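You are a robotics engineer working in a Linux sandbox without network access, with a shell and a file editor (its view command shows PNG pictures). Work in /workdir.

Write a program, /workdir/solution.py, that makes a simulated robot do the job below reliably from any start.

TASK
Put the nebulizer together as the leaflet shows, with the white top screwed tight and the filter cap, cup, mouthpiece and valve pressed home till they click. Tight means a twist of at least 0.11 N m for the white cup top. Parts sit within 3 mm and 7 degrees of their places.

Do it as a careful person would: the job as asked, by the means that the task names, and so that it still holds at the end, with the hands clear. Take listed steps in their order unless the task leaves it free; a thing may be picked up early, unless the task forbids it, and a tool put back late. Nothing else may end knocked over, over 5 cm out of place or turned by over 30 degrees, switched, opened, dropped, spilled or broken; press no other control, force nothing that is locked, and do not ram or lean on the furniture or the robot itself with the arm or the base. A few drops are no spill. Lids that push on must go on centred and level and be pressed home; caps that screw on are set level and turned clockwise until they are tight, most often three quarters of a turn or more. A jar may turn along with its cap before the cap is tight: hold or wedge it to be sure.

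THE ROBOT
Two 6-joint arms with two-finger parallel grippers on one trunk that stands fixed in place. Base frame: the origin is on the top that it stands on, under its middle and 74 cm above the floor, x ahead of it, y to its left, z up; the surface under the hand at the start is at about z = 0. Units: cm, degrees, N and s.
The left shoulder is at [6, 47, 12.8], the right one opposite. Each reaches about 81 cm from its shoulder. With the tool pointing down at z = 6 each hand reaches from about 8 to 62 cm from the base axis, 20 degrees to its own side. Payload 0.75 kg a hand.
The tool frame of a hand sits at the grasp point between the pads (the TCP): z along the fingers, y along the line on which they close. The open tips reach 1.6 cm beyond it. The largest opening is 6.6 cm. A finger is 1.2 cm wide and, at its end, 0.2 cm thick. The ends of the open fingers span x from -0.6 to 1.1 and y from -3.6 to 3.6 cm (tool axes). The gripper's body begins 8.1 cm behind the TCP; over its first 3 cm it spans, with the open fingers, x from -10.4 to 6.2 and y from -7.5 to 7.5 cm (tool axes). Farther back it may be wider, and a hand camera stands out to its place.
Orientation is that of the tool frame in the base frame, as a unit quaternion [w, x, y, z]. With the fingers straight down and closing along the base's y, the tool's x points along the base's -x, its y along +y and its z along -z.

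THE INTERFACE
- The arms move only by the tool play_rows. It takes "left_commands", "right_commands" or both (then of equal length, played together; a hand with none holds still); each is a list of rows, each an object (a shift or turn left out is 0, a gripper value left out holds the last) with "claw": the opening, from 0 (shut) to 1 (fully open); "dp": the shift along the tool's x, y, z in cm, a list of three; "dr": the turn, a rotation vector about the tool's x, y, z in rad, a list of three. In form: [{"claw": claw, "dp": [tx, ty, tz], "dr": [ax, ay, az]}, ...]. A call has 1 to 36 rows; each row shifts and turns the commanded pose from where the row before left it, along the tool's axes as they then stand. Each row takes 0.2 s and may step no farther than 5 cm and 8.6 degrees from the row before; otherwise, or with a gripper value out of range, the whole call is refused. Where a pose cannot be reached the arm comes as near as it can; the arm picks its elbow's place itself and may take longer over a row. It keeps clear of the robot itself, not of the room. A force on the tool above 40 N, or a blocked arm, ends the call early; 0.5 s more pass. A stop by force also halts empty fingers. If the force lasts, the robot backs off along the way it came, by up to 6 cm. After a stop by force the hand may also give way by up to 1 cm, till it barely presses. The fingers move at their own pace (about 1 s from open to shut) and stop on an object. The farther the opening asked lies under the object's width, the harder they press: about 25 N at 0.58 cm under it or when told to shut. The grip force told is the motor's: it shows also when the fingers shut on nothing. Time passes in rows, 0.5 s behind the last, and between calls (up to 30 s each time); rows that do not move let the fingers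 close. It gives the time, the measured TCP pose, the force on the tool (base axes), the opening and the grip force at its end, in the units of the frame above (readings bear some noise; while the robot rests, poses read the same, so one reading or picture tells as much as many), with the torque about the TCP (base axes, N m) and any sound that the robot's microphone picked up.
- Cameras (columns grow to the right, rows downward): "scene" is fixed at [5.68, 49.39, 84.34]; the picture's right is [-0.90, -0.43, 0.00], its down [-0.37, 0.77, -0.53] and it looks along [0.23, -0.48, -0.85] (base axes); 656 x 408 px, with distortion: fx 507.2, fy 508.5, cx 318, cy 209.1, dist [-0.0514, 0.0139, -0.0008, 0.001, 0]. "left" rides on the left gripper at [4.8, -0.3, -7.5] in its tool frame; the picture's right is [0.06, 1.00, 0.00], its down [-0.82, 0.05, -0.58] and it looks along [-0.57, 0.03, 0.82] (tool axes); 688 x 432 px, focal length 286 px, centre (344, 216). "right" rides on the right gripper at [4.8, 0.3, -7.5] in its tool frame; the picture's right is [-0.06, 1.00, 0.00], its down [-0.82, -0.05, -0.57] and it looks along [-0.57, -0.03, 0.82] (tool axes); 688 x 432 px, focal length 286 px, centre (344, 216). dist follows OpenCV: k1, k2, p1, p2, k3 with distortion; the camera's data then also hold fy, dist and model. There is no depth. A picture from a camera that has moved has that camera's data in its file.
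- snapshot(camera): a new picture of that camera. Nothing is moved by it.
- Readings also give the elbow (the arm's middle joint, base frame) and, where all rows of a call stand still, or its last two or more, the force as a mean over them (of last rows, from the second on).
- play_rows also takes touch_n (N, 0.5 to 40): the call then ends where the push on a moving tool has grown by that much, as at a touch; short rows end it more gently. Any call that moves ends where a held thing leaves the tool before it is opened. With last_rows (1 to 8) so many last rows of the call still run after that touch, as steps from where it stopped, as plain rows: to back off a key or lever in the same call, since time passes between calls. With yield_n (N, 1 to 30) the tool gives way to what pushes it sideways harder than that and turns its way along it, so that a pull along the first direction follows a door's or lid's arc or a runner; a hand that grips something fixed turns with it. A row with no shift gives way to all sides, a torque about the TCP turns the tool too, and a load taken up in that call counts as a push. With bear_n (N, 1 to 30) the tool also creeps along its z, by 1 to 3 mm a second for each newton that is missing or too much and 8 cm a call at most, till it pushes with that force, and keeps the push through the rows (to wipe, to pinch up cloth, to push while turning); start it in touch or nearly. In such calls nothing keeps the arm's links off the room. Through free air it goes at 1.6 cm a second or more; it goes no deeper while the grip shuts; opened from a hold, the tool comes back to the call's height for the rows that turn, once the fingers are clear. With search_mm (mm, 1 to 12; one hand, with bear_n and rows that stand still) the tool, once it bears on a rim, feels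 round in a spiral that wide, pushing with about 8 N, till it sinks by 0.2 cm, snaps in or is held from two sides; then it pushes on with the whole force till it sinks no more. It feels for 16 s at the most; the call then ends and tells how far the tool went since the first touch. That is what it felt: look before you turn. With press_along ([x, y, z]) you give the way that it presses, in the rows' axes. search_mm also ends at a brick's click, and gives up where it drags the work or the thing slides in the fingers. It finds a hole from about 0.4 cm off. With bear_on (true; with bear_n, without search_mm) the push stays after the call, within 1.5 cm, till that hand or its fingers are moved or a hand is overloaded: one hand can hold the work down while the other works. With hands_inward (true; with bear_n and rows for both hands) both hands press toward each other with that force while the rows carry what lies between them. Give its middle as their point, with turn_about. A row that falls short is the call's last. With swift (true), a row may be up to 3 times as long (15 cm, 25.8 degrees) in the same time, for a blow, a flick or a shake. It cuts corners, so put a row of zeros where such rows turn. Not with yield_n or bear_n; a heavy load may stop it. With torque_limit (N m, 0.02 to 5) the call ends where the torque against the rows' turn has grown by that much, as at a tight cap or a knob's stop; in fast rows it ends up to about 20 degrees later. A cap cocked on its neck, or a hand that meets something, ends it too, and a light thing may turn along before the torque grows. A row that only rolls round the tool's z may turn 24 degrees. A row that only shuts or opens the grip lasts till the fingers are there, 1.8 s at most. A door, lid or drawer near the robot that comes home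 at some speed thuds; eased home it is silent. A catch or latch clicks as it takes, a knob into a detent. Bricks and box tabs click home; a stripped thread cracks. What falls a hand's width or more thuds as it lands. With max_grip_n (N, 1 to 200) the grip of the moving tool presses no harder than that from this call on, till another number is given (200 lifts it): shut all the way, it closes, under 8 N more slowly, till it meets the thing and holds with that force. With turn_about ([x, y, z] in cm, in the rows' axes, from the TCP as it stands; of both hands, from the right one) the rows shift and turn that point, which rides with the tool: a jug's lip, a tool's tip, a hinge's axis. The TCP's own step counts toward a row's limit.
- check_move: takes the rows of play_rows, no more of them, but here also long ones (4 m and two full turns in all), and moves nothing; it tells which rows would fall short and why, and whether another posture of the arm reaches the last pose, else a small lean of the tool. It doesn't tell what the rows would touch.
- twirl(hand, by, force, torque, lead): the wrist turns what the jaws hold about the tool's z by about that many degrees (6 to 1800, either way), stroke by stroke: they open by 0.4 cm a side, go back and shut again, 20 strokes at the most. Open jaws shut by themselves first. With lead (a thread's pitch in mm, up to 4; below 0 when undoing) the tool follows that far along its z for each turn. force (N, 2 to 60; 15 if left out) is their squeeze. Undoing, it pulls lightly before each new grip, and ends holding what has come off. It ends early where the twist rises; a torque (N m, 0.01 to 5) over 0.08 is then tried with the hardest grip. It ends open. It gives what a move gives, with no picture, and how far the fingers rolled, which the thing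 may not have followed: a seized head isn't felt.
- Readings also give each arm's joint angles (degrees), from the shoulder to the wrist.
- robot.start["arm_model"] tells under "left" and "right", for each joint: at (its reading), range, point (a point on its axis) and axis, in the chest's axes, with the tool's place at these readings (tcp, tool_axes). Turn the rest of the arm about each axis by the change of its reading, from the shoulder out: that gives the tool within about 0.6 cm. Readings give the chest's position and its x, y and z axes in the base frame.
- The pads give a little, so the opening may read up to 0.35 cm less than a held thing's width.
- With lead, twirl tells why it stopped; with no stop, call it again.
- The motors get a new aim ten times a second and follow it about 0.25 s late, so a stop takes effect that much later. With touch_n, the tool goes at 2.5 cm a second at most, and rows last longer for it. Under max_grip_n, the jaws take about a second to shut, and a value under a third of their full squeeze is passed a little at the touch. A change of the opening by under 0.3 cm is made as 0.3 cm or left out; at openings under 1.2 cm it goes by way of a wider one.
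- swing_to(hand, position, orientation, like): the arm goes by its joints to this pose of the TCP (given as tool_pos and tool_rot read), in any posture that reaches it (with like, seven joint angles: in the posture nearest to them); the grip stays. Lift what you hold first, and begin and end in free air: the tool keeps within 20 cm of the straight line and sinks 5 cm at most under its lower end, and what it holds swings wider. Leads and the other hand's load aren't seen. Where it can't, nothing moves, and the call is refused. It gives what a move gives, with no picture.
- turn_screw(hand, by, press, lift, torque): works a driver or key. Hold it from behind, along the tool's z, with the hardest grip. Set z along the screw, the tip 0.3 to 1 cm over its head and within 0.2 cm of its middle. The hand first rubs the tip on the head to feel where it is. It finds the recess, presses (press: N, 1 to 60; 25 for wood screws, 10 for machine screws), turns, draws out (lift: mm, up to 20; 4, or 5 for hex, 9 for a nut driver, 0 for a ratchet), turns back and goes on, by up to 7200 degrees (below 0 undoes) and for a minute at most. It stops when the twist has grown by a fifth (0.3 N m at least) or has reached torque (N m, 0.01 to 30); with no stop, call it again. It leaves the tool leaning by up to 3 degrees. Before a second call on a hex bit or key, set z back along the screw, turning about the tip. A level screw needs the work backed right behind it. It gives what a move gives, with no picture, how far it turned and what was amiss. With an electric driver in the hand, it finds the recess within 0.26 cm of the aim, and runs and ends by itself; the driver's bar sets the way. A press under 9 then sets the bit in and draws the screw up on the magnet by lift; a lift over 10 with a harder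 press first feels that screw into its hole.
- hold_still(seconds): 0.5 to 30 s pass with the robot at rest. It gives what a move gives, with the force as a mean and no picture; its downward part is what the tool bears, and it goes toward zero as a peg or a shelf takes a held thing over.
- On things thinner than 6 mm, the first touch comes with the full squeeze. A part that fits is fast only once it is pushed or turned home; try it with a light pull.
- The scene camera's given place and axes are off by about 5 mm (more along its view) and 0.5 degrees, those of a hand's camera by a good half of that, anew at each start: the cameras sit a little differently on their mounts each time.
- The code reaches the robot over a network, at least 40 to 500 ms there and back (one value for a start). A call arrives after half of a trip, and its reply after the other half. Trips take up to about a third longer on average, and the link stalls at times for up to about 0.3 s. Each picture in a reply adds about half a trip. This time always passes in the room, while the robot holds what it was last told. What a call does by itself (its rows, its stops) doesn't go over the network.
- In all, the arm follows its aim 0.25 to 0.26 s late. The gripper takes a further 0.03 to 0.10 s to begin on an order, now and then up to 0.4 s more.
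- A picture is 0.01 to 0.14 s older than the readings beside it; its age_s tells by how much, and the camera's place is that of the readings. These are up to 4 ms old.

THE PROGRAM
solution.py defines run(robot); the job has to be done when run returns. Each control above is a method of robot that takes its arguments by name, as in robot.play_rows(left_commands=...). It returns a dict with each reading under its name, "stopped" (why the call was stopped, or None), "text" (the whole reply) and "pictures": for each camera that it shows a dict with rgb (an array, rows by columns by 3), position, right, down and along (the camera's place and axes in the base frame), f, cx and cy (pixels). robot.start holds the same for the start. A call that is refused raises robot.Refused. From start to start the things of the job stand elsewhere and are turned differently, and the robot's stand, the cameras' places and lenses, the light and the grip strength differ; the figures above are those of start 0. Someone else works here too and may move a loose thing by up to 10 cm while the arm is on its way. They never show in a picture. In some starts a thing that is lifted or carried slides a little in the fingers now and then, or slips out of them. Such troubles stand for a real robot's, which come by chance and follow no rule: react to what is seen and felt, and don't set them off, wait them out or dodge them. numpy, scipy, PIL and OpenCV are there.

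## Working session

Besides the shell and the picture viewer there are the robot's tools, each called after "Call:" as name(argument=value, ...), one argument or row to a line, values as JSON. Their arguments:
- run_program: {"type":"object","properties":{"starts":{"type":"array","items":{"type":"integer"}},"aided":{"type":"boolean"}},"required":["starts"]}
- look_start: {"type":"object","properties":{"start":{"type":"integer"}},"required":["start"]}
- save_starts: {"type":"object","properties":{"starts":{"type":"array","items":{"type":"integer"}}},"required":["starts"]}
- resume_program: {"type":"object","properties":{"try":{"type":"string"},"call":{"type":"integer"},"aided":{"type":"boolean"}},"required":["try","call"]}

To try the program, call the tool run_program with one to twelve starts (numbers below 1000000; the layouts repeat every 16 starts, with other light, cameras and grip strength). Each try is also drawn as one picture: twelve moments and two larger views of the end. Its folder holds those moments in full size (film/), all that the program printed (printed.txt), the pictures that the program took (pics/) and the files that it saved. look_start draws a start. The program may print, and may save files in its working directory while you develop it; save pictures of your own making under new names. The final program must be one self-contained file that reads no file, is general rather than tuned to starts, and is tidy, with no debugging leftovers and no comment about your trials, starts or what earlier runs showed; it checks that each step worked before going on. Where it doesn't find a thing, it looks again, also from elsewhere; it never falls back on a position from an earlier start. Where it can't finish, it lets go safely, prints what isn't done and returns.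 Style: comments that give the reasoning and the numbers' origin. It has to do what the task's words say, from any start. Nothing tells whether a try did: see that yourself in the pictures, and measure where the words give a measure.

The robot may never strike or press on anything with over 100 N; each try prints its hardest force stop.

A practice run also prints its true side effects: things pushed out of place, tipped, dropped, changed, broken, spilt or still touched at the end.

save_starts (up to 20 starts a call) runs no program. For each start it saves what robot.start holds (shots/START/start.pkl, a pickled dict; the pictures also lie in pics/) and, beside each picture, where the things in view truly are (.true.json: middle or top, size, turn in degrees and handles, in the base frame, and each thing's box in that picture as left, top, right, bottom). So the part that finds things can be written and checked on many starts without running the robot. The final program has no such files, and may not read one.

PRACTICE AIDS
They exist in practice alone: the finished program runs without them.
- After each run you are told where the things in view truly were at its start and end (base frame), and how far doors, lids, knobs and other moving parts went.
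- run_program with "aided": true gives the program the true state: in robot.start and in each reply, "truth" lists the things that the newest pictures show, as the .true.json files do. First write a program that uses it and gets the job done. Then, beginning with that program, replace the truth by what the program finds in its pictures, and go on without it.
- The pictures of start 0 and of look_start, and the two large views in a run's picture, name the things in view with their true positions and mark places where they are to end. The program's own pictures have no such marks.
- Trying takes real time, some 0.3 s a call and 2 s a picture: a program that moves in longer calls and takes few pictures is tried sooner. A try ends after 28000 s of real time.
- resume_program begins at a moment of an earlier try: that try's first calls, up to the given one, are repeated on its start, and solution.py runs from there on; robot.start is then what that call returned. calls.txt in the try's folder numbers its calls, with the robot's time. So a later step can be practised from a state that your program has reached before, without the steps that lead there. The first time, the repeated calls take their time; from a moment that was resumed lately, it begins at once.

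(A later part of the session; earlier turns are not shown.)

View /tmp/a.png

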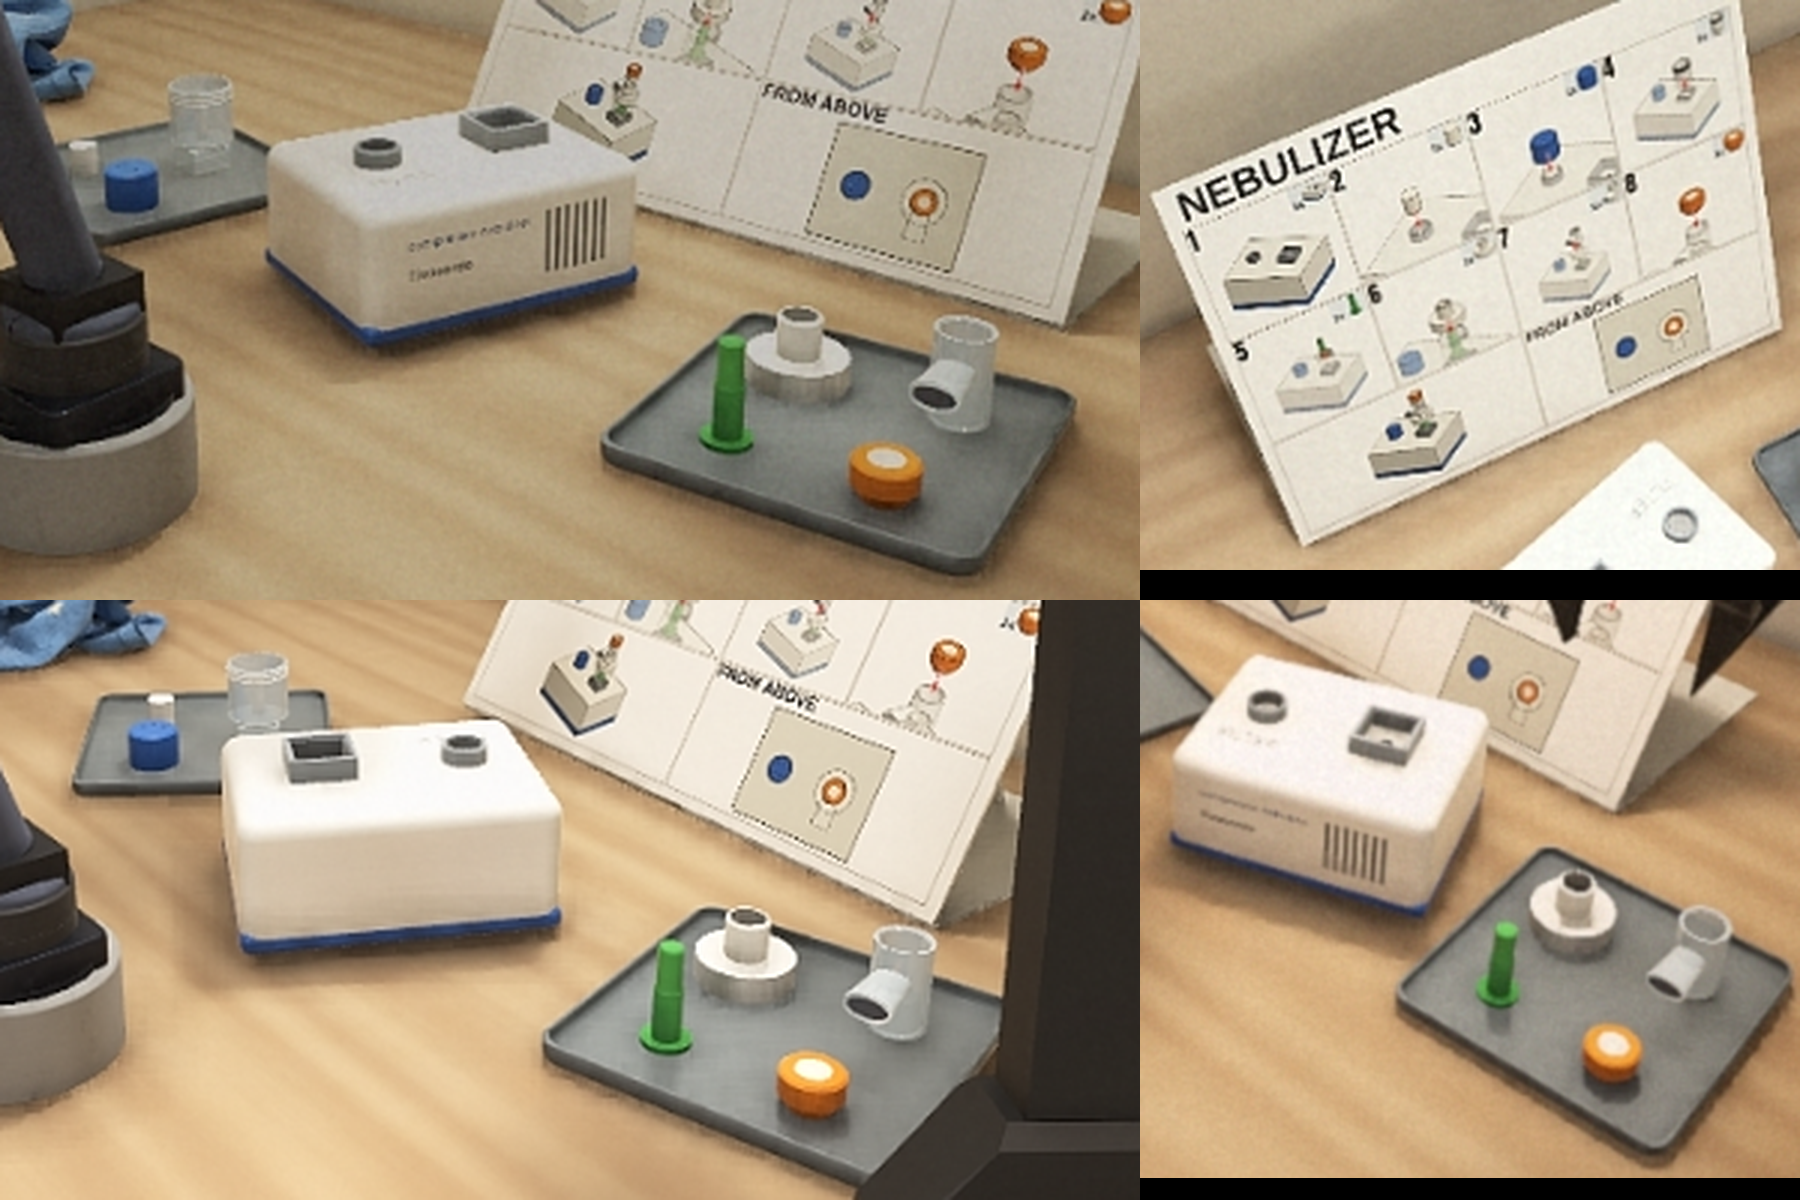

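View /workdir/runs/002_start3/pics/000_scene.png

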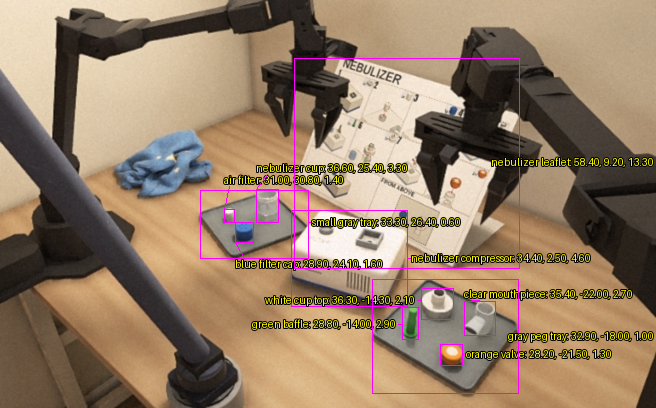

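```bash
cd /workdir && ls -R runs; python3 -c "
from PIL import Image
W=Image.new('RGB',(688*3,432*3))
for i,(s,c) in enumerate([(1,'left'),(1,'right'),(3,'left'),(4,'right'),(8,'left'),(8,'right'),(11,'left'),(15,'right'),(14,'left')]):
    W.paste(Image.open(f'shots/{s}/pics/000_{c}.png'),((i%3)*688,(i//3)*432))
W.save('/tmp/a.png')"
```

```text
runs:
002_start3

runs/002_start3:
pics

runs/002_start3/pics:
000_left.json
000_left.png
000_right.json
000_right.png
000_scene.json
000_scene.png
```

View /tmp/a.png

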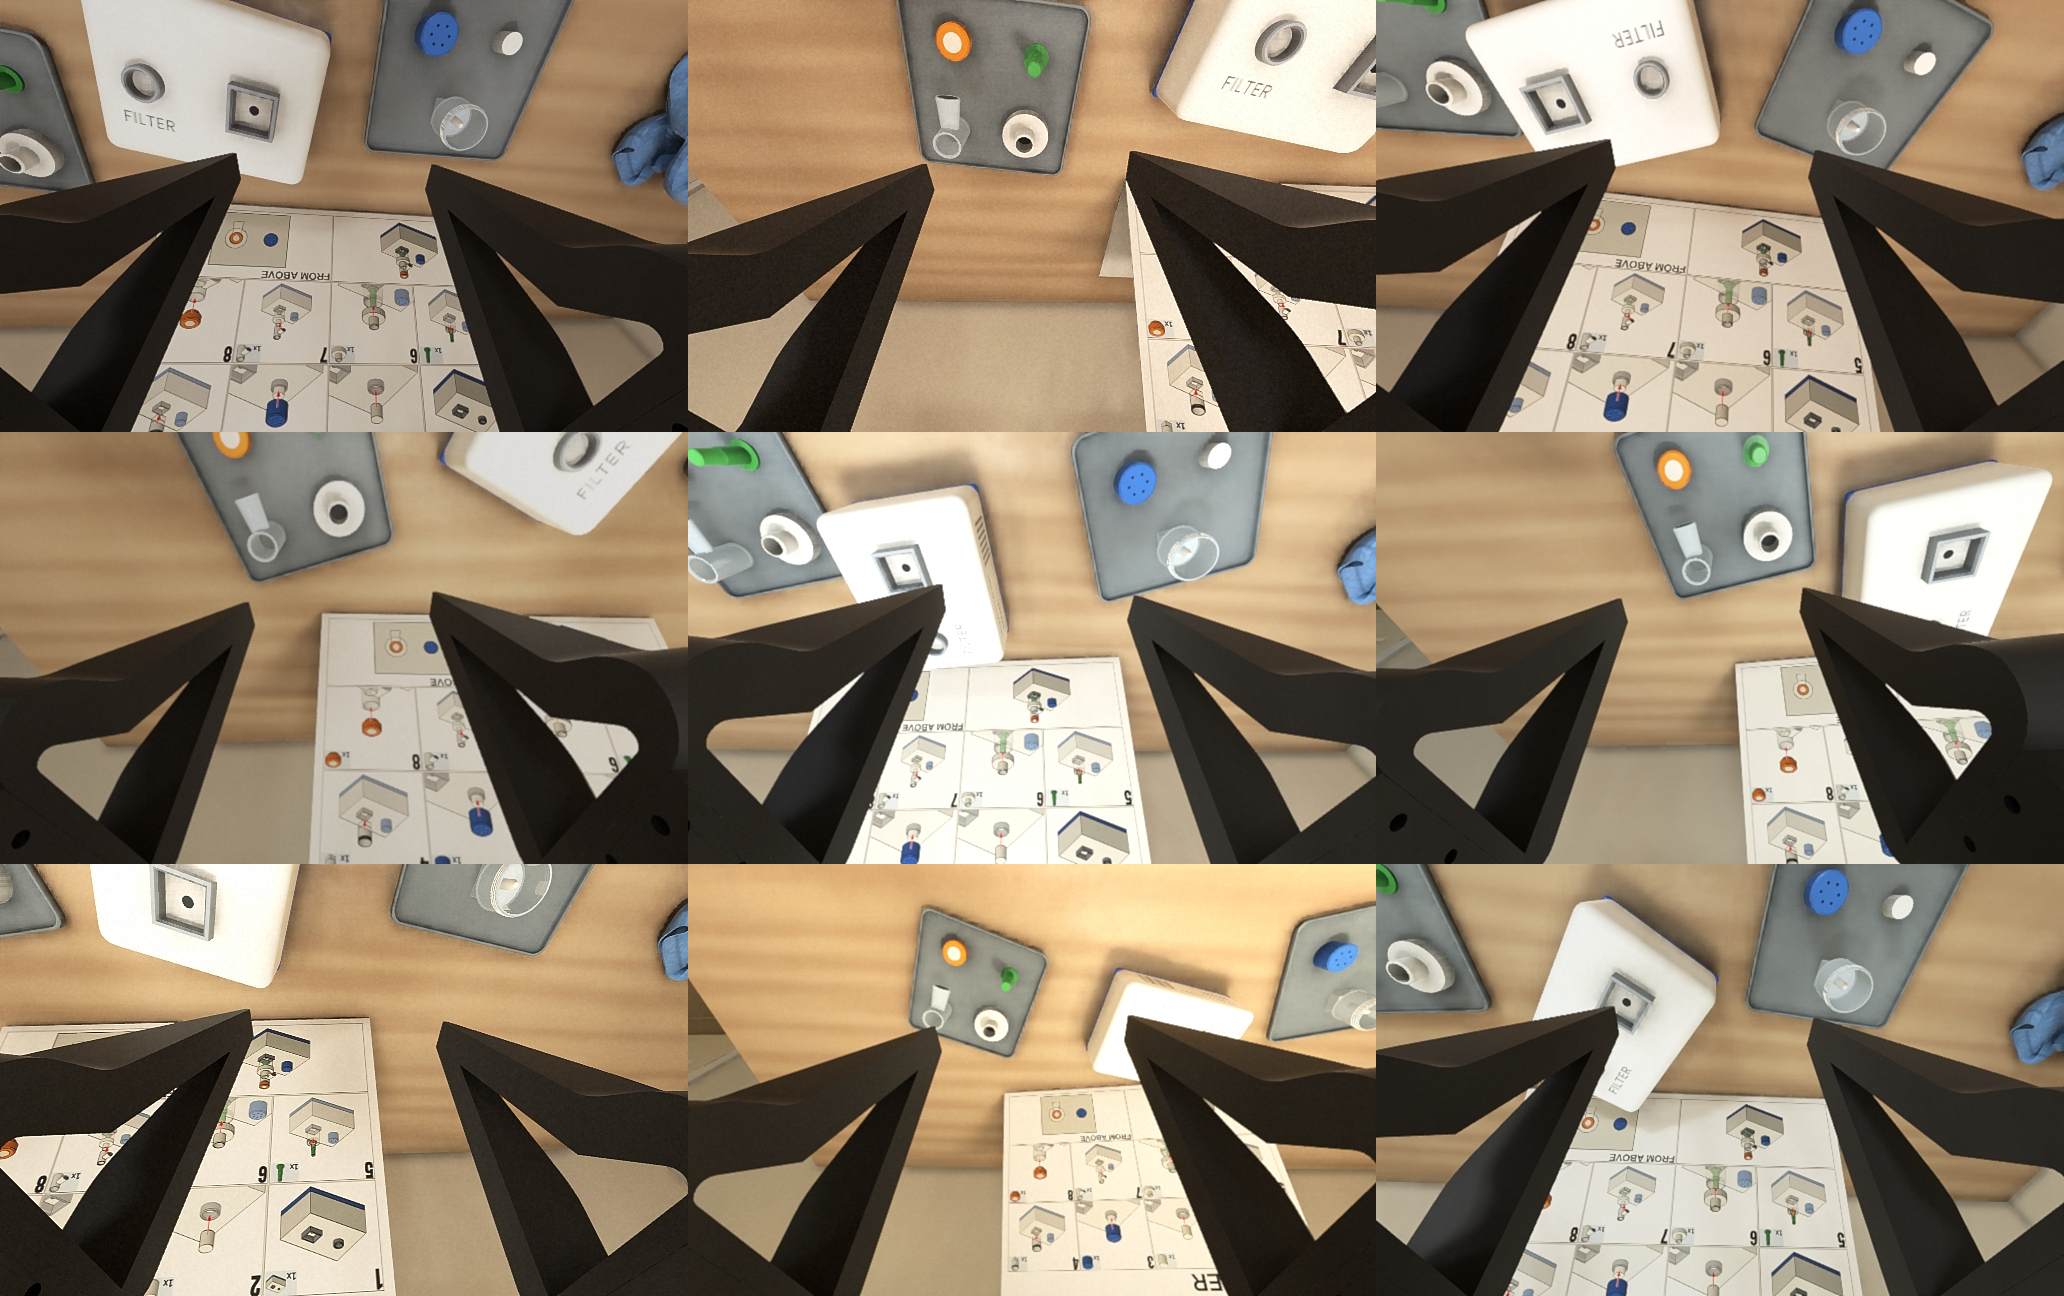

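```bash
mkdir -p /workdir/dev && cd /workdir && cat > dev/base.py <<'EOF'
import numpy as np, pickle, time, cv2
from scipy.spatial.transform import Rotation as Rot
np.set_printoptions(precision=2, suppress=True, linewidth=200)
DOWN = np.diag([-1.0, 1.0, -1.0])
def rz(d): return Rot.from_euler('z', d, degrees=True).as_matrix()
def ry(d): return Rot.from_euler('y', d, degrees=True).as_matrix()
def rx(d): return Rot.from_euler('x', d, degrees=True).as_matrix()
def qm(q): return Rot.from_quat([q[1], q[2], q[3], q[0]]).as_matrix()
def rv(R): return Rot.from_matrix(R).as_rotvec()
def vr(v): return Rot.from_rotvec(v).as_matrix()
LOG = []
class Arm:
    def __init__(s, robot, side):
        s.robot, s.side = robot, side
        s.take(robot.start)
        s.cp, s.cR = s.p.copy(), s.R.copy()
    def take(s, r):
        s.r = r
        s.p = np.array(r[s.side + '_tool_pos'], float); s.R = qm(r[s.side + '_tool_rot'])
    def play(s, rows, tag='', **kw):
        r = s.robot.play_rows(**{s.side + '_commands': rows}, **kw)
        for row in rows:
            s.cp = s.cp + s.cR @ np.array(row.get('dp', [0, 0, 0])); s.cR = s.cR @ vr(row.get('dr', [0, 0, 0]))
        s.take(r); s.show(tag)
        return r
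    def show(s, tag=''):
        r = s.r
        extra = [l for l in r['text'].split('\n') if not l.startswith(('left_', 'right_', 'chest', 'clock'))]
        print(tag, s.side[0], 't', r['clock'], 'p', s.p, 'err', s.p - s.cp, np.degrees(rv(s.R @ s.cR.T)), 'F', r[s.side + '_force'], 'T', r[s.side + '_torque'], 'w', r[s.side + '_width'], r[s.side + '_gripper_force'], r['stopped'], list(r.get('pictures', {})), extra)
    def go(s, p=None, R=None, claw=None, step=3.0, turn=8.0, tag='', **kw):
        p = s.cp if p is None else np.array(p, float); R = s.cR if R is None else R
        d = p - s.cp; w = rv(s.cR.T @ R)
        n = int(max(1, np.ceil(np.linalg.norm(d) / step), np.ceil(np.degrees(np.linalg.norm(w)) / turn)))
        rows = []; Rc = s.cR.copy()
        for i in range(n):
            row = {'dp': (Rc.T @ d / n).tolist(), 'dr': (w / n).tolist()}
            if claw is not None: row['claw'] = claw
            rows.append(row); Rc = Rc @ vr(w / n)
        for i in range(0, n, 36): r = s.play(rows[i:i + 36], tag, **kw)
        return r
    def snap(s, tag='', cam=None):
        r = s.robot.snapshot(camera=cam or s.side)
        LOG.append((tag, cam or s.side, r, s.r))
        return r
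def dump(): pickle.dump(LOG, open('log.pkl', 'wb'))
EOF
cat > dev/e1.py <<'EOF'
def run(robot):
    try: main(robot)
    finally: dump()
def main(robot):
    T = {t['name']: t for t in robot.start['truth']}
    print([a for a in dir(robot) if not a.startswith('_')])
    L, R = Arm(robot, 'left'), Arm(robot, 'right')
    t0 = time.time()
    for i in range(3): r = L.play([{'dp': [0, 0, 0]}], 'still')
    print(time.time() - t0, r['text'], list(r))
    r = L.snap('start'); print(time.time() - t0, r['text'], list(r))
    for d in ([0,0,-3],[0,0,3],[3,0,0],[-3,0,0],[0,3,0],[0,-3,0]): L.go(L.cp + d, tag=str(d))
    for i in range(8): L.go(L.cp + [0.15, 0, 0], tag='x+')
    for i in range(8): L.go(L.cp + [-0.15, 0, 0], tag='x-')
    for i in range(8): L.go(L.cp + [0, 0, 0.15], tag='z+')
    for i in range(8): L.go(L.cp + [0, 0, -0.15], tag='z-')
    def look(A, tgt, yaw, pitch, dist, tag):
        Rt = rz(yaw) @ ry(-pitch) @ DOWN
        cam = np.array([4.8, 0, -7.5]); ray = np.array([-np.sin(np.radians(20)), 0, np.cos(np.radians(20))])
        p = np.array(tgt) - Rt @ (cam + dist * ray)
        A.go(p, Rt, tag=tag); A.snap(tag)
    lf = np.array(T['nebulizer leaflet']['centre'])
    R.go([28, -28, 25])
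    for dy in (12, 0, -12):
        look(L, lf + [-1, dy, 4], 0, 40, 21, 'leaf')
    look(L, lf + [-6, -8, -7], 0, 25, 22, 'leaf')
    look(L, lf + [-6, 8, -7], 0, 25, 22, 'leaf')
    L.go([33, 25, 25], DOWN)
    for n in ('nebulizer cup', 'air filter', 'blue filter cap'):
        c = np.array(T[n]['centre'])
        look(L, c, -40, 0, 16, n)
        look(L, c, -40, 30, 15, n)
        look(L, c, -40, 0, 18, n)
    L.go([33, 25, 25], DOWN)
    c = np.array(T['nebulizer compressor']['centre']); c[2] = 8
    for yaw, pitch, d in ((0, 0, 25), (-60, 0, 20), (-60, 30, 16), (-120, 0, 16), (-60, -20, 20)):
        look(L, c, yaw, pitch, d, 'comp')
    L.go([30, 30, 25], DOWN)
    for n in ('green baffle', 'white cup top', 'clear mouthpiece', 'orange valve'):
        c = np.array(T[n]['centre'])
        look(R, c, 60, 0, 16, n)
        look(R, c, 60, 30, 15, n)
        look(R, c, 60, -20, 18, n)
    R.go([28, -28, 25], DOWN)
EOF
cat dev/base.py dev/e1.py > solution.py
```

```text
(no output)
```

Call:
run_program(
  starts=[3],
  aided=true,
)

```text
start 3: the program ran to its end; ended at 115 s after 109 calls; force stops 0; side effects: none; picture: runs/003_start3/film.png
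truly, at the start (base frame, cm): nebulizer compressor middle [34.4, 2.5, 4.6], turned -73.0 degrees; air filter middle [31.0, 30.8, 1.4], turned -107.0 degrees; green baffle middle [28.8, -14.0, 2.9], turned -90.0 degrees; blue filter cap middle [28.9, 24.1, 1.6], turned -107.0 degrees; nebulizer cup middle [36.6, 25.4, 3.3], turned -107.0 degrees; white cup top middle [36.3, -14.3, 2.1], turned -90.0 degrees; clear mouthpiece middle [35.4, -22.0, 2.7], turned -90.0 degrees; orange valve middle [28.2, -21.5, 1.3], turned -90.0 degrees; gray peg tray middle [32.9, -18.0, 1.0], turned -90.0 degrees; small gray tray middle [33.3, 26.4, 0.6], turned -107.0 degrees; nebulizer leaflet middle [58.4, 9.2, 13.3], turned -94.0 degrees
truly, at the end (base frame, cm): nebulizer compressor middle [34.4, 2.5, 4.6], turned -73.0 degrees; air filter middle [31.0, 30.8, 1.4], turned -107.0 degrees; green baffle middle [28.8, -14.0, 2.9], turned -90.0 degrees; blue filter cap middle [28.9, 24.1, 1.6], turned -107.0 degrees; nebulizer cup middle [36.6, 25.4, 3.3], turned -107.0 degrees; white cup top middle [36.3, -14.3, 2.1], turned -90.0 degrees; clear mouthpiece middle [35.4, -22.0, 2.7], turned -90.0 degrees; orange valve middle [28.2, -21.5, 1.3], turned -90.0 degrees; small gray tray middle [33.3, 26.4, 0.6], turned -107.0 degrees; gray peg tray middle [32.9, -18.0, 1.0], turned -90.0 degrees; blue pajama top middle [33.7, 56.9, 3.0], its own corners (two of the hem, then the upper outer ends) [[36.2, 57.9, 1.2], [33.9, 58.7, 0.1], [27.5, 65.5, 0.1], [36.7, 47.0, 1.6]], the middle of its top edge [28.6, 54.9, 0.2], 22% lying open; nebulizer leaflet middle [58.4, 9.2, 13.3], turned -94.0 degrees
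 ["right joints allow a turn about the tool's z of: [190.0, -160.0]"]
green baffle r t 93.9 p [ 29.75 -12.5   12.44] err [-0.02 -0.18  0.23] [ 0.71 -0.6  -0.13] F [-7.3, -11.2, -2.6] T [0.17, -0.02, 0.02] w 6.6 0.0 None [] ["right joints allow a turn about the tool's z of: [170.0, -170.0]"]
white cup top r t 95.6 p [ 35.84 -14.85   8.56] err [-0.12  0.03 -1.08] [-1.44  0.89 -0.1 ] F [8.9, 11.3, -0.8] T [-0.16, 0.08, 0.02] w 6.6 0.1 None [] ["right joints allow a turn about the tool's z of: [180.0, -160.0]"]
white cup top r t 97.5 p [ 34.48 -17.38   6.94] err [-0.03  0.02 -0.71] [-0.96  1.18  0.37] F [7.8, 8.4, -3.4] T [-0.09, 0.13, 0.06] w 6.6 0.0 None [] ["right joints allow a turn about the tool's z of: [210.0, -140.0]"]
white cup top r t 99.9 p [ 37.33 -12.73  11.65] err [ 0.06 -0.11  0.24] [ 0.65 -0.2   0.13] F [-10.9, -13.2, -2.8] T [0.12, 0.0, 0.01] w 6.6 0.0 None [] ["right joints allow a turn about the tool's z of: [180.0, -160.0]"]
clear mouthpiece r t 101.8 p [ 35.07 -22.37   9.58] err [ 0.01  0.21 -0.66] [-0.93  0.92  0.  ] F [9.1, 9.3, -0.9] T [-0.14, 0.09, -0.01] w 6.6 0.0 None [] ["right joints allow a turn about the tool's z of: [190.0, -150.0]"]
clear mouthpiece r t 103.6 p [ 33.62 -24.94   7.9 ] err [ 0.01  0.16 -0.35] [-0.6   0.71  0.47] F [9.1, 6.9, -2.1] T [-0.06, 0.12, 0.08] w 6.6 0.1 None [] ["right joints allow a turn about the tool's z of: [230.0, -120.0]"]
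clear mouthpiece r t 106.1 p [ 36.25 -20.54  12.32] err [-0.12 -0.22  0.31] [ 1.08 -0.39 -0.3 ] F [-9.3, -9.2, -2.0] T [0.16, -0.06, 0.01] w 6.6 0.1 None [] ["right joints allow a turn about the tool's z of: [190.0, -160.0]"]
orange valve r t 107.9 p [ 28.06 -22.12   8.38] err [ 0.2  -0.04 -0.46] [-1.11  0.55  0.1 ] F [7.9, 8.1, -1.0] T [-0.19, 0.06, 0.01] w 6.6 0.1 None [] ["right joints allow a turn about the tool's z of: [180.0, -160.0]"]
orange valve r t 109.8 p [ 26.46 -24.43   6.62] err [ 0.05  0.17 -0.23] [-0.49  0.45  0.65] F [6.9, 7.8, -2.2] T [-0.09, 0.13, 0.05] w 6.6 0.1 None [] ["right joints allow a turn about the tool's z of: [210.0, -130.0]"]
orange valve r t 112.3 p [ 29.17 -20.05  10.83] err [-0.   -0.23  0.22] [ 0.89 -0.5  -0.27] F [-5.9, -9.0, -1.8] T [0.17, -0.04, 0.03] w 6.6 0.0 None [] ["right joints allow a turn about the tool's z of: [180.0, -160.0]"]
 r t 115.0 p [ 28.24 -27.99  24.57] err [ 0.24  0.01 -0.43] [-0.46  0.69  0.8 ] F [3.0, 3.7, -2.1] T [0.21, -0.15, 0.01] w 6.6 0.1 None [] ["right joints allow a turn about the tool's z of: [130.0, -210.0]"]
```

```bash
cd /workdir; ls runs/003_start3 runs/003_start3/pics | head -40; cut -c1-210 runs/003_start3/printed.txt | sed 's/\["left joints allow.*//' | head -130; head -5 runs/003_start3/calls.txt
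```

```text
runs/003_start3:
calls.txt
film
film.png
log.pkl
pics
printed.txt
solution.py

runs/003_start3/pics:
000_left.json
000_left.png
000_right.json
000_right.png
000_scene.json
000_scene.png
004_left.json
004_left.png
052_left.json
052_left.png
055_left.json
055_left.png
057_left.json
057_left.png
059_left.json
059_left.png
062_left.json
062_left.png
065_left.json
065_left.png
068_left.json
068_left.png
070_left.json
070_left.png
072_left.json
072_left.png
075_left.json
075_left.png
077_left.json
077_left.png
['Refused', 'start']
still l t 1.4 p [33.38 12.03 24.7 ] err [ 0.03 -0.05  0.  ] [-0.11 -0.    0.  ] F [5.4, -6.3, 5.9] T [0.18, 0.23, 0.0] w 6.6 0.1 None [] 
still l t 2.3 p [33.38 12.03 24.7 ] err [ 0.03 -0.05  0.  ] [-0.11 -0.    0.  ] F [5.5, -5.3, 5.8] T [0.15, 0.2, -0.02] w 6.6 0.0 None [] 
still l t 3.2 p [33.38 12.03 24.7 ] err [ 0.03 -0.05  0.  ] [-0.11 -0.    0.  ] F [5.5, -6.3, 4.6] T [0.17, 0.21, -0.03] w 6.6 0.1 None [] 
2.127017021179199 clock: 3.2
left_tool_pos: [33.38, 12.03, 24.7]
left_tool_rot: [-0.004, -0.001, 1.0, 0.004]
left_force: [5.5, -6.3, 4.6]
left_mean force: [5.31, -6.39, 5.65]
left_torque: [0.17, 0.21, -0.03]
left_width: 6.6
left_gripper_force: 0.1
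left_joint angles: [51.9, 18.3, 0.0, 61.6, 0.0, 100.8, 52.0]
left_elbow: [15.3, 35.09, 39.42]
right_tool_pos: [31.08, -17.0, 24.77]
right_tool_rot: [-0.004, -0.001, 1.0, -0.005]
right_force: [0.9, 0.8, 0.5]
right_mean force: [0.61, -0.19, -0.21]
right_torque: [0.2, -0.05, 0.03]
right_width: 6.6
right_gripper_force: 0.1
right_joint angles: [50.1, 6.8, 0.0, 77.7, -0.1, 96.3, 50.0]
right_elbow: [12.1, -39.7, 41.9]
left joints allow a turn about the tool's z of: [220.0, -120.0]
chest position: [0.01, 0.01, 12.81]
chest axes: [[1.0, 0.0, 0.0], [0.0, 1.0, 0.0], [0.0, 0.0, 1.0]] ['stopped', 'text', 'clock', 'left_tool_pos', 'left_tool_rot', 'left_force', 'left_mean force', 'left_torque', 'left_width', 'left_gripper_force',
2.7644155025482178 taken ['stopped', 'text', 'taken', 'truth', 'pictures']
[0, 0, -3] l t 4.5 p [33.49 11.98 21.29] err [ 0.14 -0.1  -0.41] [0.57 0.34 0.11] F [9.1, -9.7, 3.9] T [0.12, 0.18, -0.03] w 6.6 0.1 None [] 
[0, 0, 3] l t 5.4 p [33.29 12.16 24.09] err [-0.06  0.08 -0.61] [ 0.57  0.34 -0.  ] F [-3.8, 5.7, -6.2] T [-0.17, -0.05, -0.01] w 6.6 0.2 None [] 
[3, 0, 0] l t 6.5 p [36.09 12.17 24.99] err [-0.26  0.09  0.29] [-0.23 -0.23 -0.  ] F [-11.1, 12.1, -8.0] T [-0.24, -0.12, 0.02] w 6.6 0.0 None [] 
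[-3, 0, 0] l t 7.4 p [33.75 11.77 23.73] err [ 0.4  -0.31 -0.97] [ 1.03  0.69 -0.  ] F [10.6, -13.7, 6.9] T [0.21, 0.18, -0.03] w 6.6 0.0 None [] 
[0, 3, 0] l t 8.5 p [33.49 14.69 23.83] err [ 0.14 -0.39 -0.87] [0.8  0.69 0.  ] F [9.9, -12.9, 6.2] T [0.21, 0.21, 0.05] w 6.6 0.0 None [] 
[0, -3, 0] l t 9.4 p [33.27 12.44 24.79] err [-0.08  0.36  0.09] [-0.23 -0.23 -0.  ] F [-8.7, 11.5, -7.6] T [-0.22, -0.15, -0.04] w 6.6 0.1 None [] 
x+ l t 10.3 p [33.34 12.28 24.87] err [-0.16  0.2   0.17] [-0.23 -0.23 -0.  ] F [-9.6, 11.8, -7.5] T [-0.23, -0.12, -0.04] w 6.6 0.1 None [] 
x+ l t 11.3 p [33.4  12.18 24.93] err [-0.25  0.1   0.23] [-0.23 -0.23 -0.  ] F [-10.6, 12.6, -9.0] T [-0.23, -0.12, 0.0] w 6.6 0.0 None [] 
x+ l t 12.2 p [33.54 12.18 24.97] err [-0.26  0.1   0.27] [-0.23 -0.34 -0.  ] F [-10.0, 11.7, -8.4] T [-0.28, -0.14, 0.02] w 6.6 0.1 None [] 
x+ l t 13.2 p [33.67 12.16 25.  ] err [-0.28  0.08  0.3 ] [-0.23 -0.23 -0.  ] F [-10.9, 12.4, -8.3] T [-0.26, -0.13, 0.01] w 6.6 0.0 None [] 
x+ l t 14.1 p [33.84 12.17 25.01] err [-0.26  0.09  0.31] [-0.23 -0.23 -0.  ] F [-9.2, 12.1, -9.0] T [-0.23, -0.14, 0.01] w 6.6 0.1 None [] 
x+ l t 15.0 p [34.01 12.16 25.  ] err [-0.24  0.08  0.3 ] [-0.23 -0.23 -0.  ] F [-10.0, 12.1, -7.6] T [-0.23, -0.16, 0.01] w 6.6 0.2 None [] 
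x+ l t 15.9 p [34.18 12.2  25.03] err [-0.22  0.12  0.33] [-0.23 -0.23 -0.  ] F [-9.4, 12.2, -9.0] T [-0.22, -0.15, 0.02] w 6.6 0.1 None [] 
x+ l t 16.9 p [34.28 12.13 24.99] err [-0.27  0.05  0.29] [-0.23 -0.23 -0.  ] F [-10.6, 12.4, -8.9] T [-0.19, -0.17, -0.01] w 6.6 0.1 None [] 
x- l t 17.8 p [34.29 12.16 25.02] err [-0.11  0.08  0.32] [-0.23 -0.23 -0.  ] F [-4.6, 6.5, -3.8] T [-0.16, -0.09, 0.02] w 6.6 0.0 None [] 
x- l t 18.8 p [34.29 12.16 25.02] err [0.04 0.08 0.32] [-0.23 -0.23 -0.  ] F [0.7, -1.7, 3.1] T [0.0, 0.01, 0.0] w 6.6 0.2 None [] 
x- l t 19.7 p [34.27 12.2  24.94] err [0.17 0.12 0.24] [-0.11 -0.11 -0.  ] F [5.1, -5.6, 5.8] T [0.12, 0.12, -0.05] w 6.6 0.2 None [] 
x- l t 20.6 p [34.1  12.08 24.89] err [0.15 0.   0.19] [-0.11 -0.11 -0.  ] F [5.5, -6.4, 5.8] T [0.15, 0.14, -0.01] w 6.6 0.0 None [] 
x- l t 21.5 p [33.95 12.08 24.7 ] err [0.15 0.   0.  ] [ 0.23  0.11 -0.  ] F [6.9, -8.2, 6.7] T [0.17, 0.19, -0.04] w 6.6 0.1 None [] 
x- l t 22.4 p [33.81 12.03 24.49] err [ 0.16 -0.05 -0.21] [ 0.46  0.23 -0.  ] F [9.1, -9.7, 6.6] T [0.2, 0.14, -0.06] w 6.6 0.1 None [] 
x- l t 23.3 p [33.7  11.97 24.29] err [ 0.2  -0.11 -0.41] [ 0.57  0.34 -0.  ] F [9.6, -9.4, 6.7] T [0.17, 0.19, -0.03] w 6.6 0.1 None [] 
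x- l t 24.3 p [33.6  11.96 24.06] err [ 0.25 -0.12 -0.64] [0.69 0.57 0.11] F [11.2, -12.6, 6.3] T [0.16, 0.21, -0.08] w 6.6 0.0 None [] 
z+ l t 25.2 p [33.6  11.95 24.05] err [ 0.25 -0.13 -0.8 ] [0.69 0.57 0.11] F [6.1, -7.1, 2.4] T [-0.03, 0.04, -0.05] w 6.6 0.1 None [] 
z+ l t 26.1 p [33.55 12.01 24.06] err [ 0.2  -0.07 -0.94] [0.92 0.69 0.11] F [-1.5, 2.4, -6.7] T [-0.25, -0.16, 0.02] w 6.6 0.1 None [] 
z+ l t 27.1 p [33.52 12.02 24.33] err [ 0.17 -0.06 -0.82] [ 0.92  0.69 -0.  ] F [-1.8, 4.0, -7.8] T [-0.26, -0.09, -0.02] w 6.6 0.1 None [] 
z+ l t 27.9 p [33.51 12.06 24.47] err [ 0.16 -0.02 -0.83] [ 0.92  0.69 -0.  ] F [-2.1, 3.7, -7.0] T [-0.25, -0.18, -0.03] w 6.6 0.0 None [] 
z+ l t 28.9 p [33.48 12.06 24.7 ] err [ 0.13 -0.02 -0.75] [0.8  0.69 0.  ] F [-2.5, 3.1, -7.5] T [-0.21, -0.15, -0.05] w 6.6 0.0 None [] 
z+ l t 29.8 p [33.49 12.06 24.87] err [ 0.14 -0.02 -0.73] [ 0.8   0.57 -0.  ] F [-3.1, 3.7, -7.0] T [-0.21, -0.15, 0.01] w 6.6 0.1 None [] 
z+ l t 30.8 p [33.46 12.1  25.09] err [ 0.11  0.02 -0.66] [ 0.69  0.46 -0.  ] F [-2.3, 4.9, -7.3] T [-0.23, -0.12, 0.03] w 6.6 0.1 None [] 
z+ l t 31.7 p [33.47 12.09 25.24] err [ 0.12  0.01 -0.66] [ 0.69  0.46 -0.  ] F [-3.0, 5.3, -7.5] T [-0.24, -0.09, -0.01] w 6.6 0.0 None [] 
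z- l t 32.6 p [33.48 12.08 25.28] err [ 0.13  0.   -0.47] [ 0.69  0.46 -0.  ] F [-0.3, 2.1, -4.0] T [0.01, 0.04, -0.05] w 6.6 0.1 None [] 
z- l t 33.6 p [33.51 12.04 25.26] err [ 0.16 -0.04 -0.34] [ 0.57  0.34 -0.  ] F [4.1, -4.7, 2.6] T [0.22, 0.21, -0.01] w 6.6 0.0 None [] 
z- l t 34.5 p [33.54 11.99 25.13] err [ 0.19 -0.09 -0.32] [ 0.46  0.23 -0.  ] F [8.6, -9.6, 6.5] T [0.17, 0.22, -0.05] w 6.6 0.0 None [] 
z- l t 35.4 p [33.53 12.01 24.8 ] err [ 0.18 -0.07 -0.5 ] [0.57 0.46 0.11] F [9.2, -11.2, 7.5] T [0.21, 0.21, -0.04] w 6.6 0.0 None [] 
z- l t 36.3 p [33.54 12.   24.69] err [ 0.19 -0.08 -0.46] [0.69 0.46 0.11] F [9.7, -11.4, 6.8] T [0.22, 0.21, -0.04] w 6.6 0.0 None [] 
z- l t 37.2 p [33.52 12.   24.43] err [ 0.17 -0.08 -0.57] [0.69 0.57 0.11] F [9.7, -11.0, 6.6] T [0.23, 0.21, -0.01] w 6.6 0.0 None [] 
z- l t 38.1 p [33.57 11.99 24.25] err [ 0.22 -0.09 -0.6 ] [0.69 0.57 0.11] F [9.9, -12.3, 6.5] T [0.22, 0.2, -0.01] w 6.6 0.2 None [] 
z- l t 39.1 p [33.51 11.9  24.09] err [ 0.16 -0.18 -0.61] [0.69 0.57 0.11] F [9.6, -12.5, 7.4] T [0.15, 0.2, -0.05] w 6.6 0.1 None [] 
 r t 40.6 p [ 28.13 -27.67  24.71] err [ 0.13  0.33 -0.29] [-0.46  0.57 -0.  ] F [7.3, 7.0, 4.9] T [-0.06, 0.21, 0.01] w 6.6 0.1 None [] ["right joints allow a turn about the tool's z of: [130.0, -210.0]"]
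leaf l t 42.5 p [47.74 20.96 24.13] err [ 0.03 -0.24 -1.01] [ 0.51  1.57 -0.06] F [11.3, -10.4, 3.1] T [0.06, 0.2, 0.06] w 6.6 0.0 None [] 
leaf l t 44.4 p [47.57  9.46 25.52] err [-0.14  0.26  0.38] [-0.11  0.38 -0.04] F [-9.1, 12.7, -6.6] T [-0.16, -0.08, -0.13] w 6.6 0.0 None [] 
leaf l t 46.1 p [47.62  1.63 25.5 ] err [-0.09  4.43  0.36] [-0.36  0.23 -0.01] F [-3.9, 6.9, -1.1] T [-0.2, -0.09, -0.09] w 6.6 0.0 None [] ['left hand out of reach, approached as far as the arm can: row 3 (ro
leaf l t 48.0 p [44.3   5.08 15.48] err [-0.06  3.88 -1.61] [ 1.42  0.87 -0.04] F [12.0, -18.6, 3.5] T [0.24, 0.08, 0.08] w 6.6 0.0 None [] 
leaf l t 50.2 p [44.42 21.29 16.32] err [ 0.06  4.09 -0.77] [ 0.5   0.99 -0.12] F [9.9, -8.7, 0.7] T [0.2, 0.11, 0.08] w 6.6 0.1 None [] 
 l t 52.4 p [33.07 29.18 24.22] err [ 0.07  4.18 -0.78] [ 0.11  0.69 -0.23] F [1.3, -2.0, -5.5] T [-0.06, -0.25, 0.0] w 6.6 0.0 None [] 
nebulizer cup l t 54.2 p [36.03 30.08 11.42] err [-0.05  4.25  0.58] [-0.88 -0.41  0.23] F [-0.7, -1.3, 4.8] T [0.14, 0.15, -0.03] w 6.6 0.1 None [] 
nebulizer cup l t 56.1 p [33.81 31.88  8.65] err [-0.04  4.18 -0.2 ] [-0.18  1.04 -0.5 ] F [8.7, -5.2, -1.0] T [0.01, 0.15, -0.08] w 6.6 0.0 None [] 
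nebulizer cup l t 58.1 p [35.14 30.76 12.86] err [-0.42  4.49  0.15] [-0.84 -0.3   0.01] F [-7.6, 5.4, -1.4] T [-0.13, -0.07, 0.02] w 6.6 0.1 None [] 
air filter l t 59.7 p [30.41 35.18  8.72] err [-0.07  3.95 -0.22] [-0.2   0.8  -0.24] F [8.4, -4.9, 0.4] T [0.09, 0.22, 0.02] w 6.6 0.2 None [] 
air filter l t 61.5 p [28.21 37.12  7.  ] err [-0.04  4.02  0.05] [-0.27  0.31 -0.69] F [8.5, -2.8, -0.4] T [0.04, 0.21, -0.11] w 6.6 0.1 None [] 
air filter l t 63.5 p [29.7  36.1  10.84] err [-0.26  4.43  0.03] [-1.07 -0.59  0.38] F [-7.2, 3.8, -2.4] T [-0.11, -0.14, 0.03] w 6.6 0.1 None [] 
blue filter cap l t 65.1 p [28.08 29.26  9.38] err [-0.3   4.73  0.24] [-0.36  0.01  0.01] F [-5.9, 5.7, 0.2] T [0.21, 0.16, -0.07] w 6.6 0.0 None [] 
blue filter cap l t 67.0 p [26.08 30.58  7.19] err [-0.07  4.18  0.04] [0.02 0.65 0.1 ] F [7.3, -4.3, 0.4] T [0.09, 0.18, -0.01] w 6.6 0.1 None [] 
blue filter cap l t 68.8 p [27.68 29.35 11.18] err [-0.18  4.38  0.17] [-0.74 -0.7  -0.13] F [-6.9, 5.5, -3.2] T [-0.11, -0.08, 0.01] w 6.6 0.0 None [] 
 l t 70.9 p [32.64 29.43 25.13] err [-0.36  4.43  0.13] [-0.34 -0.23 -0.57] F [-7.7, 3.5, -5.2] T [-0.1, -0.17, 0.01] w 6.6 0.0 None [] 
comp l t 73.2 p [30.59  7.22 24.25] err [-0.06  4.72  0.26] [-0.23 -0.11 -0.11] F [-8.6, 14.7, -8.6] T [-0.26, -0.09, -0.04] w 6.6 0.0 None [] 
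comp l t 76.2 p [33.39  8.43 19.13] err [ 0.01  4.16 -0.16] [ 0.06  0.1  -0.  ] F [5.3, -7.6, 4.3] T [0.09, 0.13, 0.03] w 6.6 0.0 None [] 
comp l t 78.3 p [32.22 10.37 13.39] err [-0.01  4.1  -0.8 ] [ 1.18  0.95 -0.12] F [6.0, -9.8, -1.4] T [0.12, 0.03, -0.06] w 6.6 0.0 None [] 
comp l t 81.2 p [34.77  7.53 15.84] err [0.03 4.45 0.3 ] [-0.51 -0.03  0.57] F [-9.1, 14.2, -5.1] T [-0.27, -0.08, 0.02] w 6.6 0.0 None [] 
comp l t 83.5 p [35.29  5.84 18.62] err [-0.08  5.02 -0.69] [ -7.14  -0.78 -18.39] F [-8.6, 11.9, -3.3] T [-0.24, -0.09, -0.03] w 6.6 0.0 None [] ['left hand out of reach, approached as far as the arm can: row 
 l t 87.0 p [39.17 35.64 19.84] err [ 9.17  5.64 -5.16] [ -6.91   0.92 -18.54] F [11.5, -3.5, 3.5] T [0.1, 0.1, -0.03] w 6.6 0.0 None [] 
green baffle r t 89.3 p [ 28.36 -14.95  10.74] err [-0.1  -0.37  0.3 ] [-0.08 -0.31 -0.82] F [-5.1, -8.2, 0.0] T [-0.16, 0.19, -0.04] w 6.6 0.0 None [] ["right joints allow a turn about the tool's z of: [180.0,
green baffle r t 91.4 p [ 27.02 -17.02   7.91] err [ 0.01  0.08 -0.54] [-0.95  0.54  0.12] F [5.7, 9.0, -2.4] T [-0.19, 0.1, 0.08] w 6.6 0.2 None [] ["right joints allow a turn about the tool's z of: [190.0, -1
green baffle r t 93.9 p [ 29.75 -12.5   12.44] err [-0.02 -0.18  0.23] [ 0.71 -0.6  -0.13] F [-7.3, -11.2, -2.6] T [0.17, -0.02, 0.02] w 6.6 0.0 None [] ["right joints allow a turn about the tool's z of: [170.0
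white cup top r t 95.6 p [ 35.84 -14.85   8.56] err [-0.12  0.03 -1.08] [-1.44  0.89 -0.1 ] F [8.9, 11.3, -0.8] T [-0.16, 0.08, 0.02] w 6.6 0.1 None [] ["right joints allow a turn about the tool's z of: [180.0,
white cup top r t 97.5 p [ 34.48 -17.38   6.94] err [-0.03  0.02 -0.71] [-0.96  1.18  0.37] F [7.8, 8.4, -3.4] T [-0.09, 0.13, 0.06] w 6.6 0.0 None [] ["right joints allow a turn about the tool's z of: [210.0, 
white cup top r t 99.9 p [ 37.33 -12.73  11.65] err [ 0.06 -0.11  0.24] [ 0.65 -0.2   0.13] F [-10.9, -13.2, -2.8] T [0.12, 0.0, 0.01] w 6.6 0.0 None [] ["right joints allow a turn about the tool's z of: [180.0
clear mouthpiece r t 101.8 p [ 35.07 -22.37   9.58] err [ 0.01  0.21 -0.66] [-0.93  0.92  0.  ] F [9.1, 9.3, -0.9] T [-0.14, 0.09, -0.01] w 6.6 0.0 None [] ["right joints allow a turn about the tool's z of: [19
clear mouthpiece r t 103.6 p [ 33.62 -24.94   7.9 ] err [ 0.01  0.16 -0.35] [-0.6   0.71  0.47] F [9.1, 6.9, -2.1] T [-0.06, 0.12, 0.08] w 6.6 0.1 None [] ["right joints allow a turn about the tool's z of: [230
clear mouthpiece r t 106.1 p [ 36.25 -20.54  12.32] err [-0.12 -0.22  0.31] [ 1.08 -0.39 -0.3 ] F [-9.3, -9.2, -2.0] T [0.16, -0.06, 0.01] w 6.6 0.1 None [] ["right joints allow a turn about the tool's z of: [1
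orange valve r t 107.9 p [ 28.06 -22.12   8.38] err [ 0.2  -0.04 -0.46] [-1.11  0.55  0.1 ] F [7.9, 8.1, -1.0] T [-0.19, 0.06, 0.01] w 6.6 0.1 None [] ["right joints allow a turn about the tool's z of: [180.0, 
orange valve r t 109.8 p [ 26.46 -24.43   6.62] err [ 0.05  0.17 -0.23] [-0.49  0.45  0.65] F [6.9, 7.8, -2.2] T [-0.09, 0.13, 0.05] w 6.6 0.1 None [] ["right joints allow a turn about the tool's z of: [210.0, 
orange valve r t 112.3 p [ 29.17 -20.05  10.83] err [-0.   -0.23  0.22] [ 0.89 -0.5  -0.27] F [-5.9, -9.0, -1.8] T [0.17, -0.04, 0.03] w 6.6 0.0 None [] ["right joints allow a turn about the tool's z of: [180.0
 r t 115.0 p [ 28.24 -27.99  24.57] err [ 0.24  0.01 -0.43] [-0.46  0.69  0.8 ] F [3.0, 3.7, -2.1] T [0.21, -0.15, 0.01] w 6.6 0.1 None [] ["right joints allow a turn about the tool's z of: [130.0, -210.0]"]
1 1.4 s play_rows
2 2.3 s play_rows
3 3.2 s play_rows
4 3.5 s snapshot
5 4.5 s play_rows
```

```bash
cd /workdir && cat > dev/sheet.py <<'EOF'
import sys, glob, numpy as np, cv2
def sheet(ims, out='/tmp/a.png', cols=3, labels=None):
    h=max(i.shape[0] for i in ims); w=max(i.shape[1] for i in ims)
    rows=(len(ims)+cols-1)//cols
    W=np.zeros((rows*h,cols*w,3),np.uint8)
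    for k,i in enumerate(ims):
        y,x=(k//cols)*h,(k%cols)*w
        W[y:y+i.shape[0],x:x+i.shape[1]]=i
        if labels: cv2.putText(W,str(labels[k]),(x+3,y+14),0,0.5,(255,0,255),1)
    cv2.imwrite(out,W[:,:,::-1])
if __name__=='__main__':
    d=sys.argv[1]; fs=[]
    for a in sys.argv[2:]: fs+=sorted(glob.glob(f'{d}/pics/{a}*.png'))
    sheet([cv2.imread(f)[:,:,::-1] for f in fs],cols=2 if len(fs)<=4 else 3,labels=[f.split('/')[-1] for f in fs])
EOF
python3 -c "
import sys; sys.path.insert(0,'dev')
from sheet import *
import pickle
L=pickle.load(open('runs/003_start3/log.pkl','rb'))
print([(i,l[0]) for i,l in enumerate(L)])
ims=[l[2]['pictures'][l[1]]['rgb'] for l in L]
sheet([cv2.resize(i[::-1,::-1][130:,100:588],None,fx=1.8,fy=1.8,interpolation=cv2.INTER_CUBIC) for i in ims[1:5]],cols=2)
sheet([cv2.resize(i[20:240,220:470],None,fx=1.9,fy=1.9,interpolation=cv2.INTER_CUBIC) for i in ims[20:32]],'/tmp/b.png',cols=4)
"; grep -h "out of reach" runs/003_start3/printed.txt | cut -c150-
```

```text
[(0, 'start'), (1, 'leaf'), (2, 'leaf'), (3, 'leaf'), (4, 'leaf'), (5, 'leaf'), (6, 'nebulizer cup'), (7, 'nebulizer cup'), (8, 'nebulizer cup'), (9, 'air filter'), (10, 'air filter'), (11, 'air filter'), (12, 'blue filter cap'), (13, 'blue filter cap'), (14, 'blue filter cap'), (15, 'comp'), (16, 'comp'), (17, 'comp'), (18, 'comp'), (19, 'comp'), (20, 'green baffle'), (21, 'green baffle'), (22, 'green baffle'), (23, 'white cup top'), (24, 'white cup top'), (25, 'white cup top'), (26, 'clear mouthpiece'), (27, 'clear mouthpiece'), (28, 'clear mouthpiece'), (29, 'orange valve'), (30, 'orange valve'), (31, 'orange valve')]
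and out of reach, approached as far as the arm can: row 3 (row 3: the arm is stretched; short by 1.2 cm and 0.0 degrees)', "left joints allow a turn about the tool's z of: [220.0, -120.0]"]
eft hand out of reach, approached as far as the arm can: row 6 (row 6: joint 5 at its end (1 is at the shoulder); short by 0.4 cm and 3.0 degrees)', "left joints allow a turn about the tool's z of: [150.0, -200.0]"]
```

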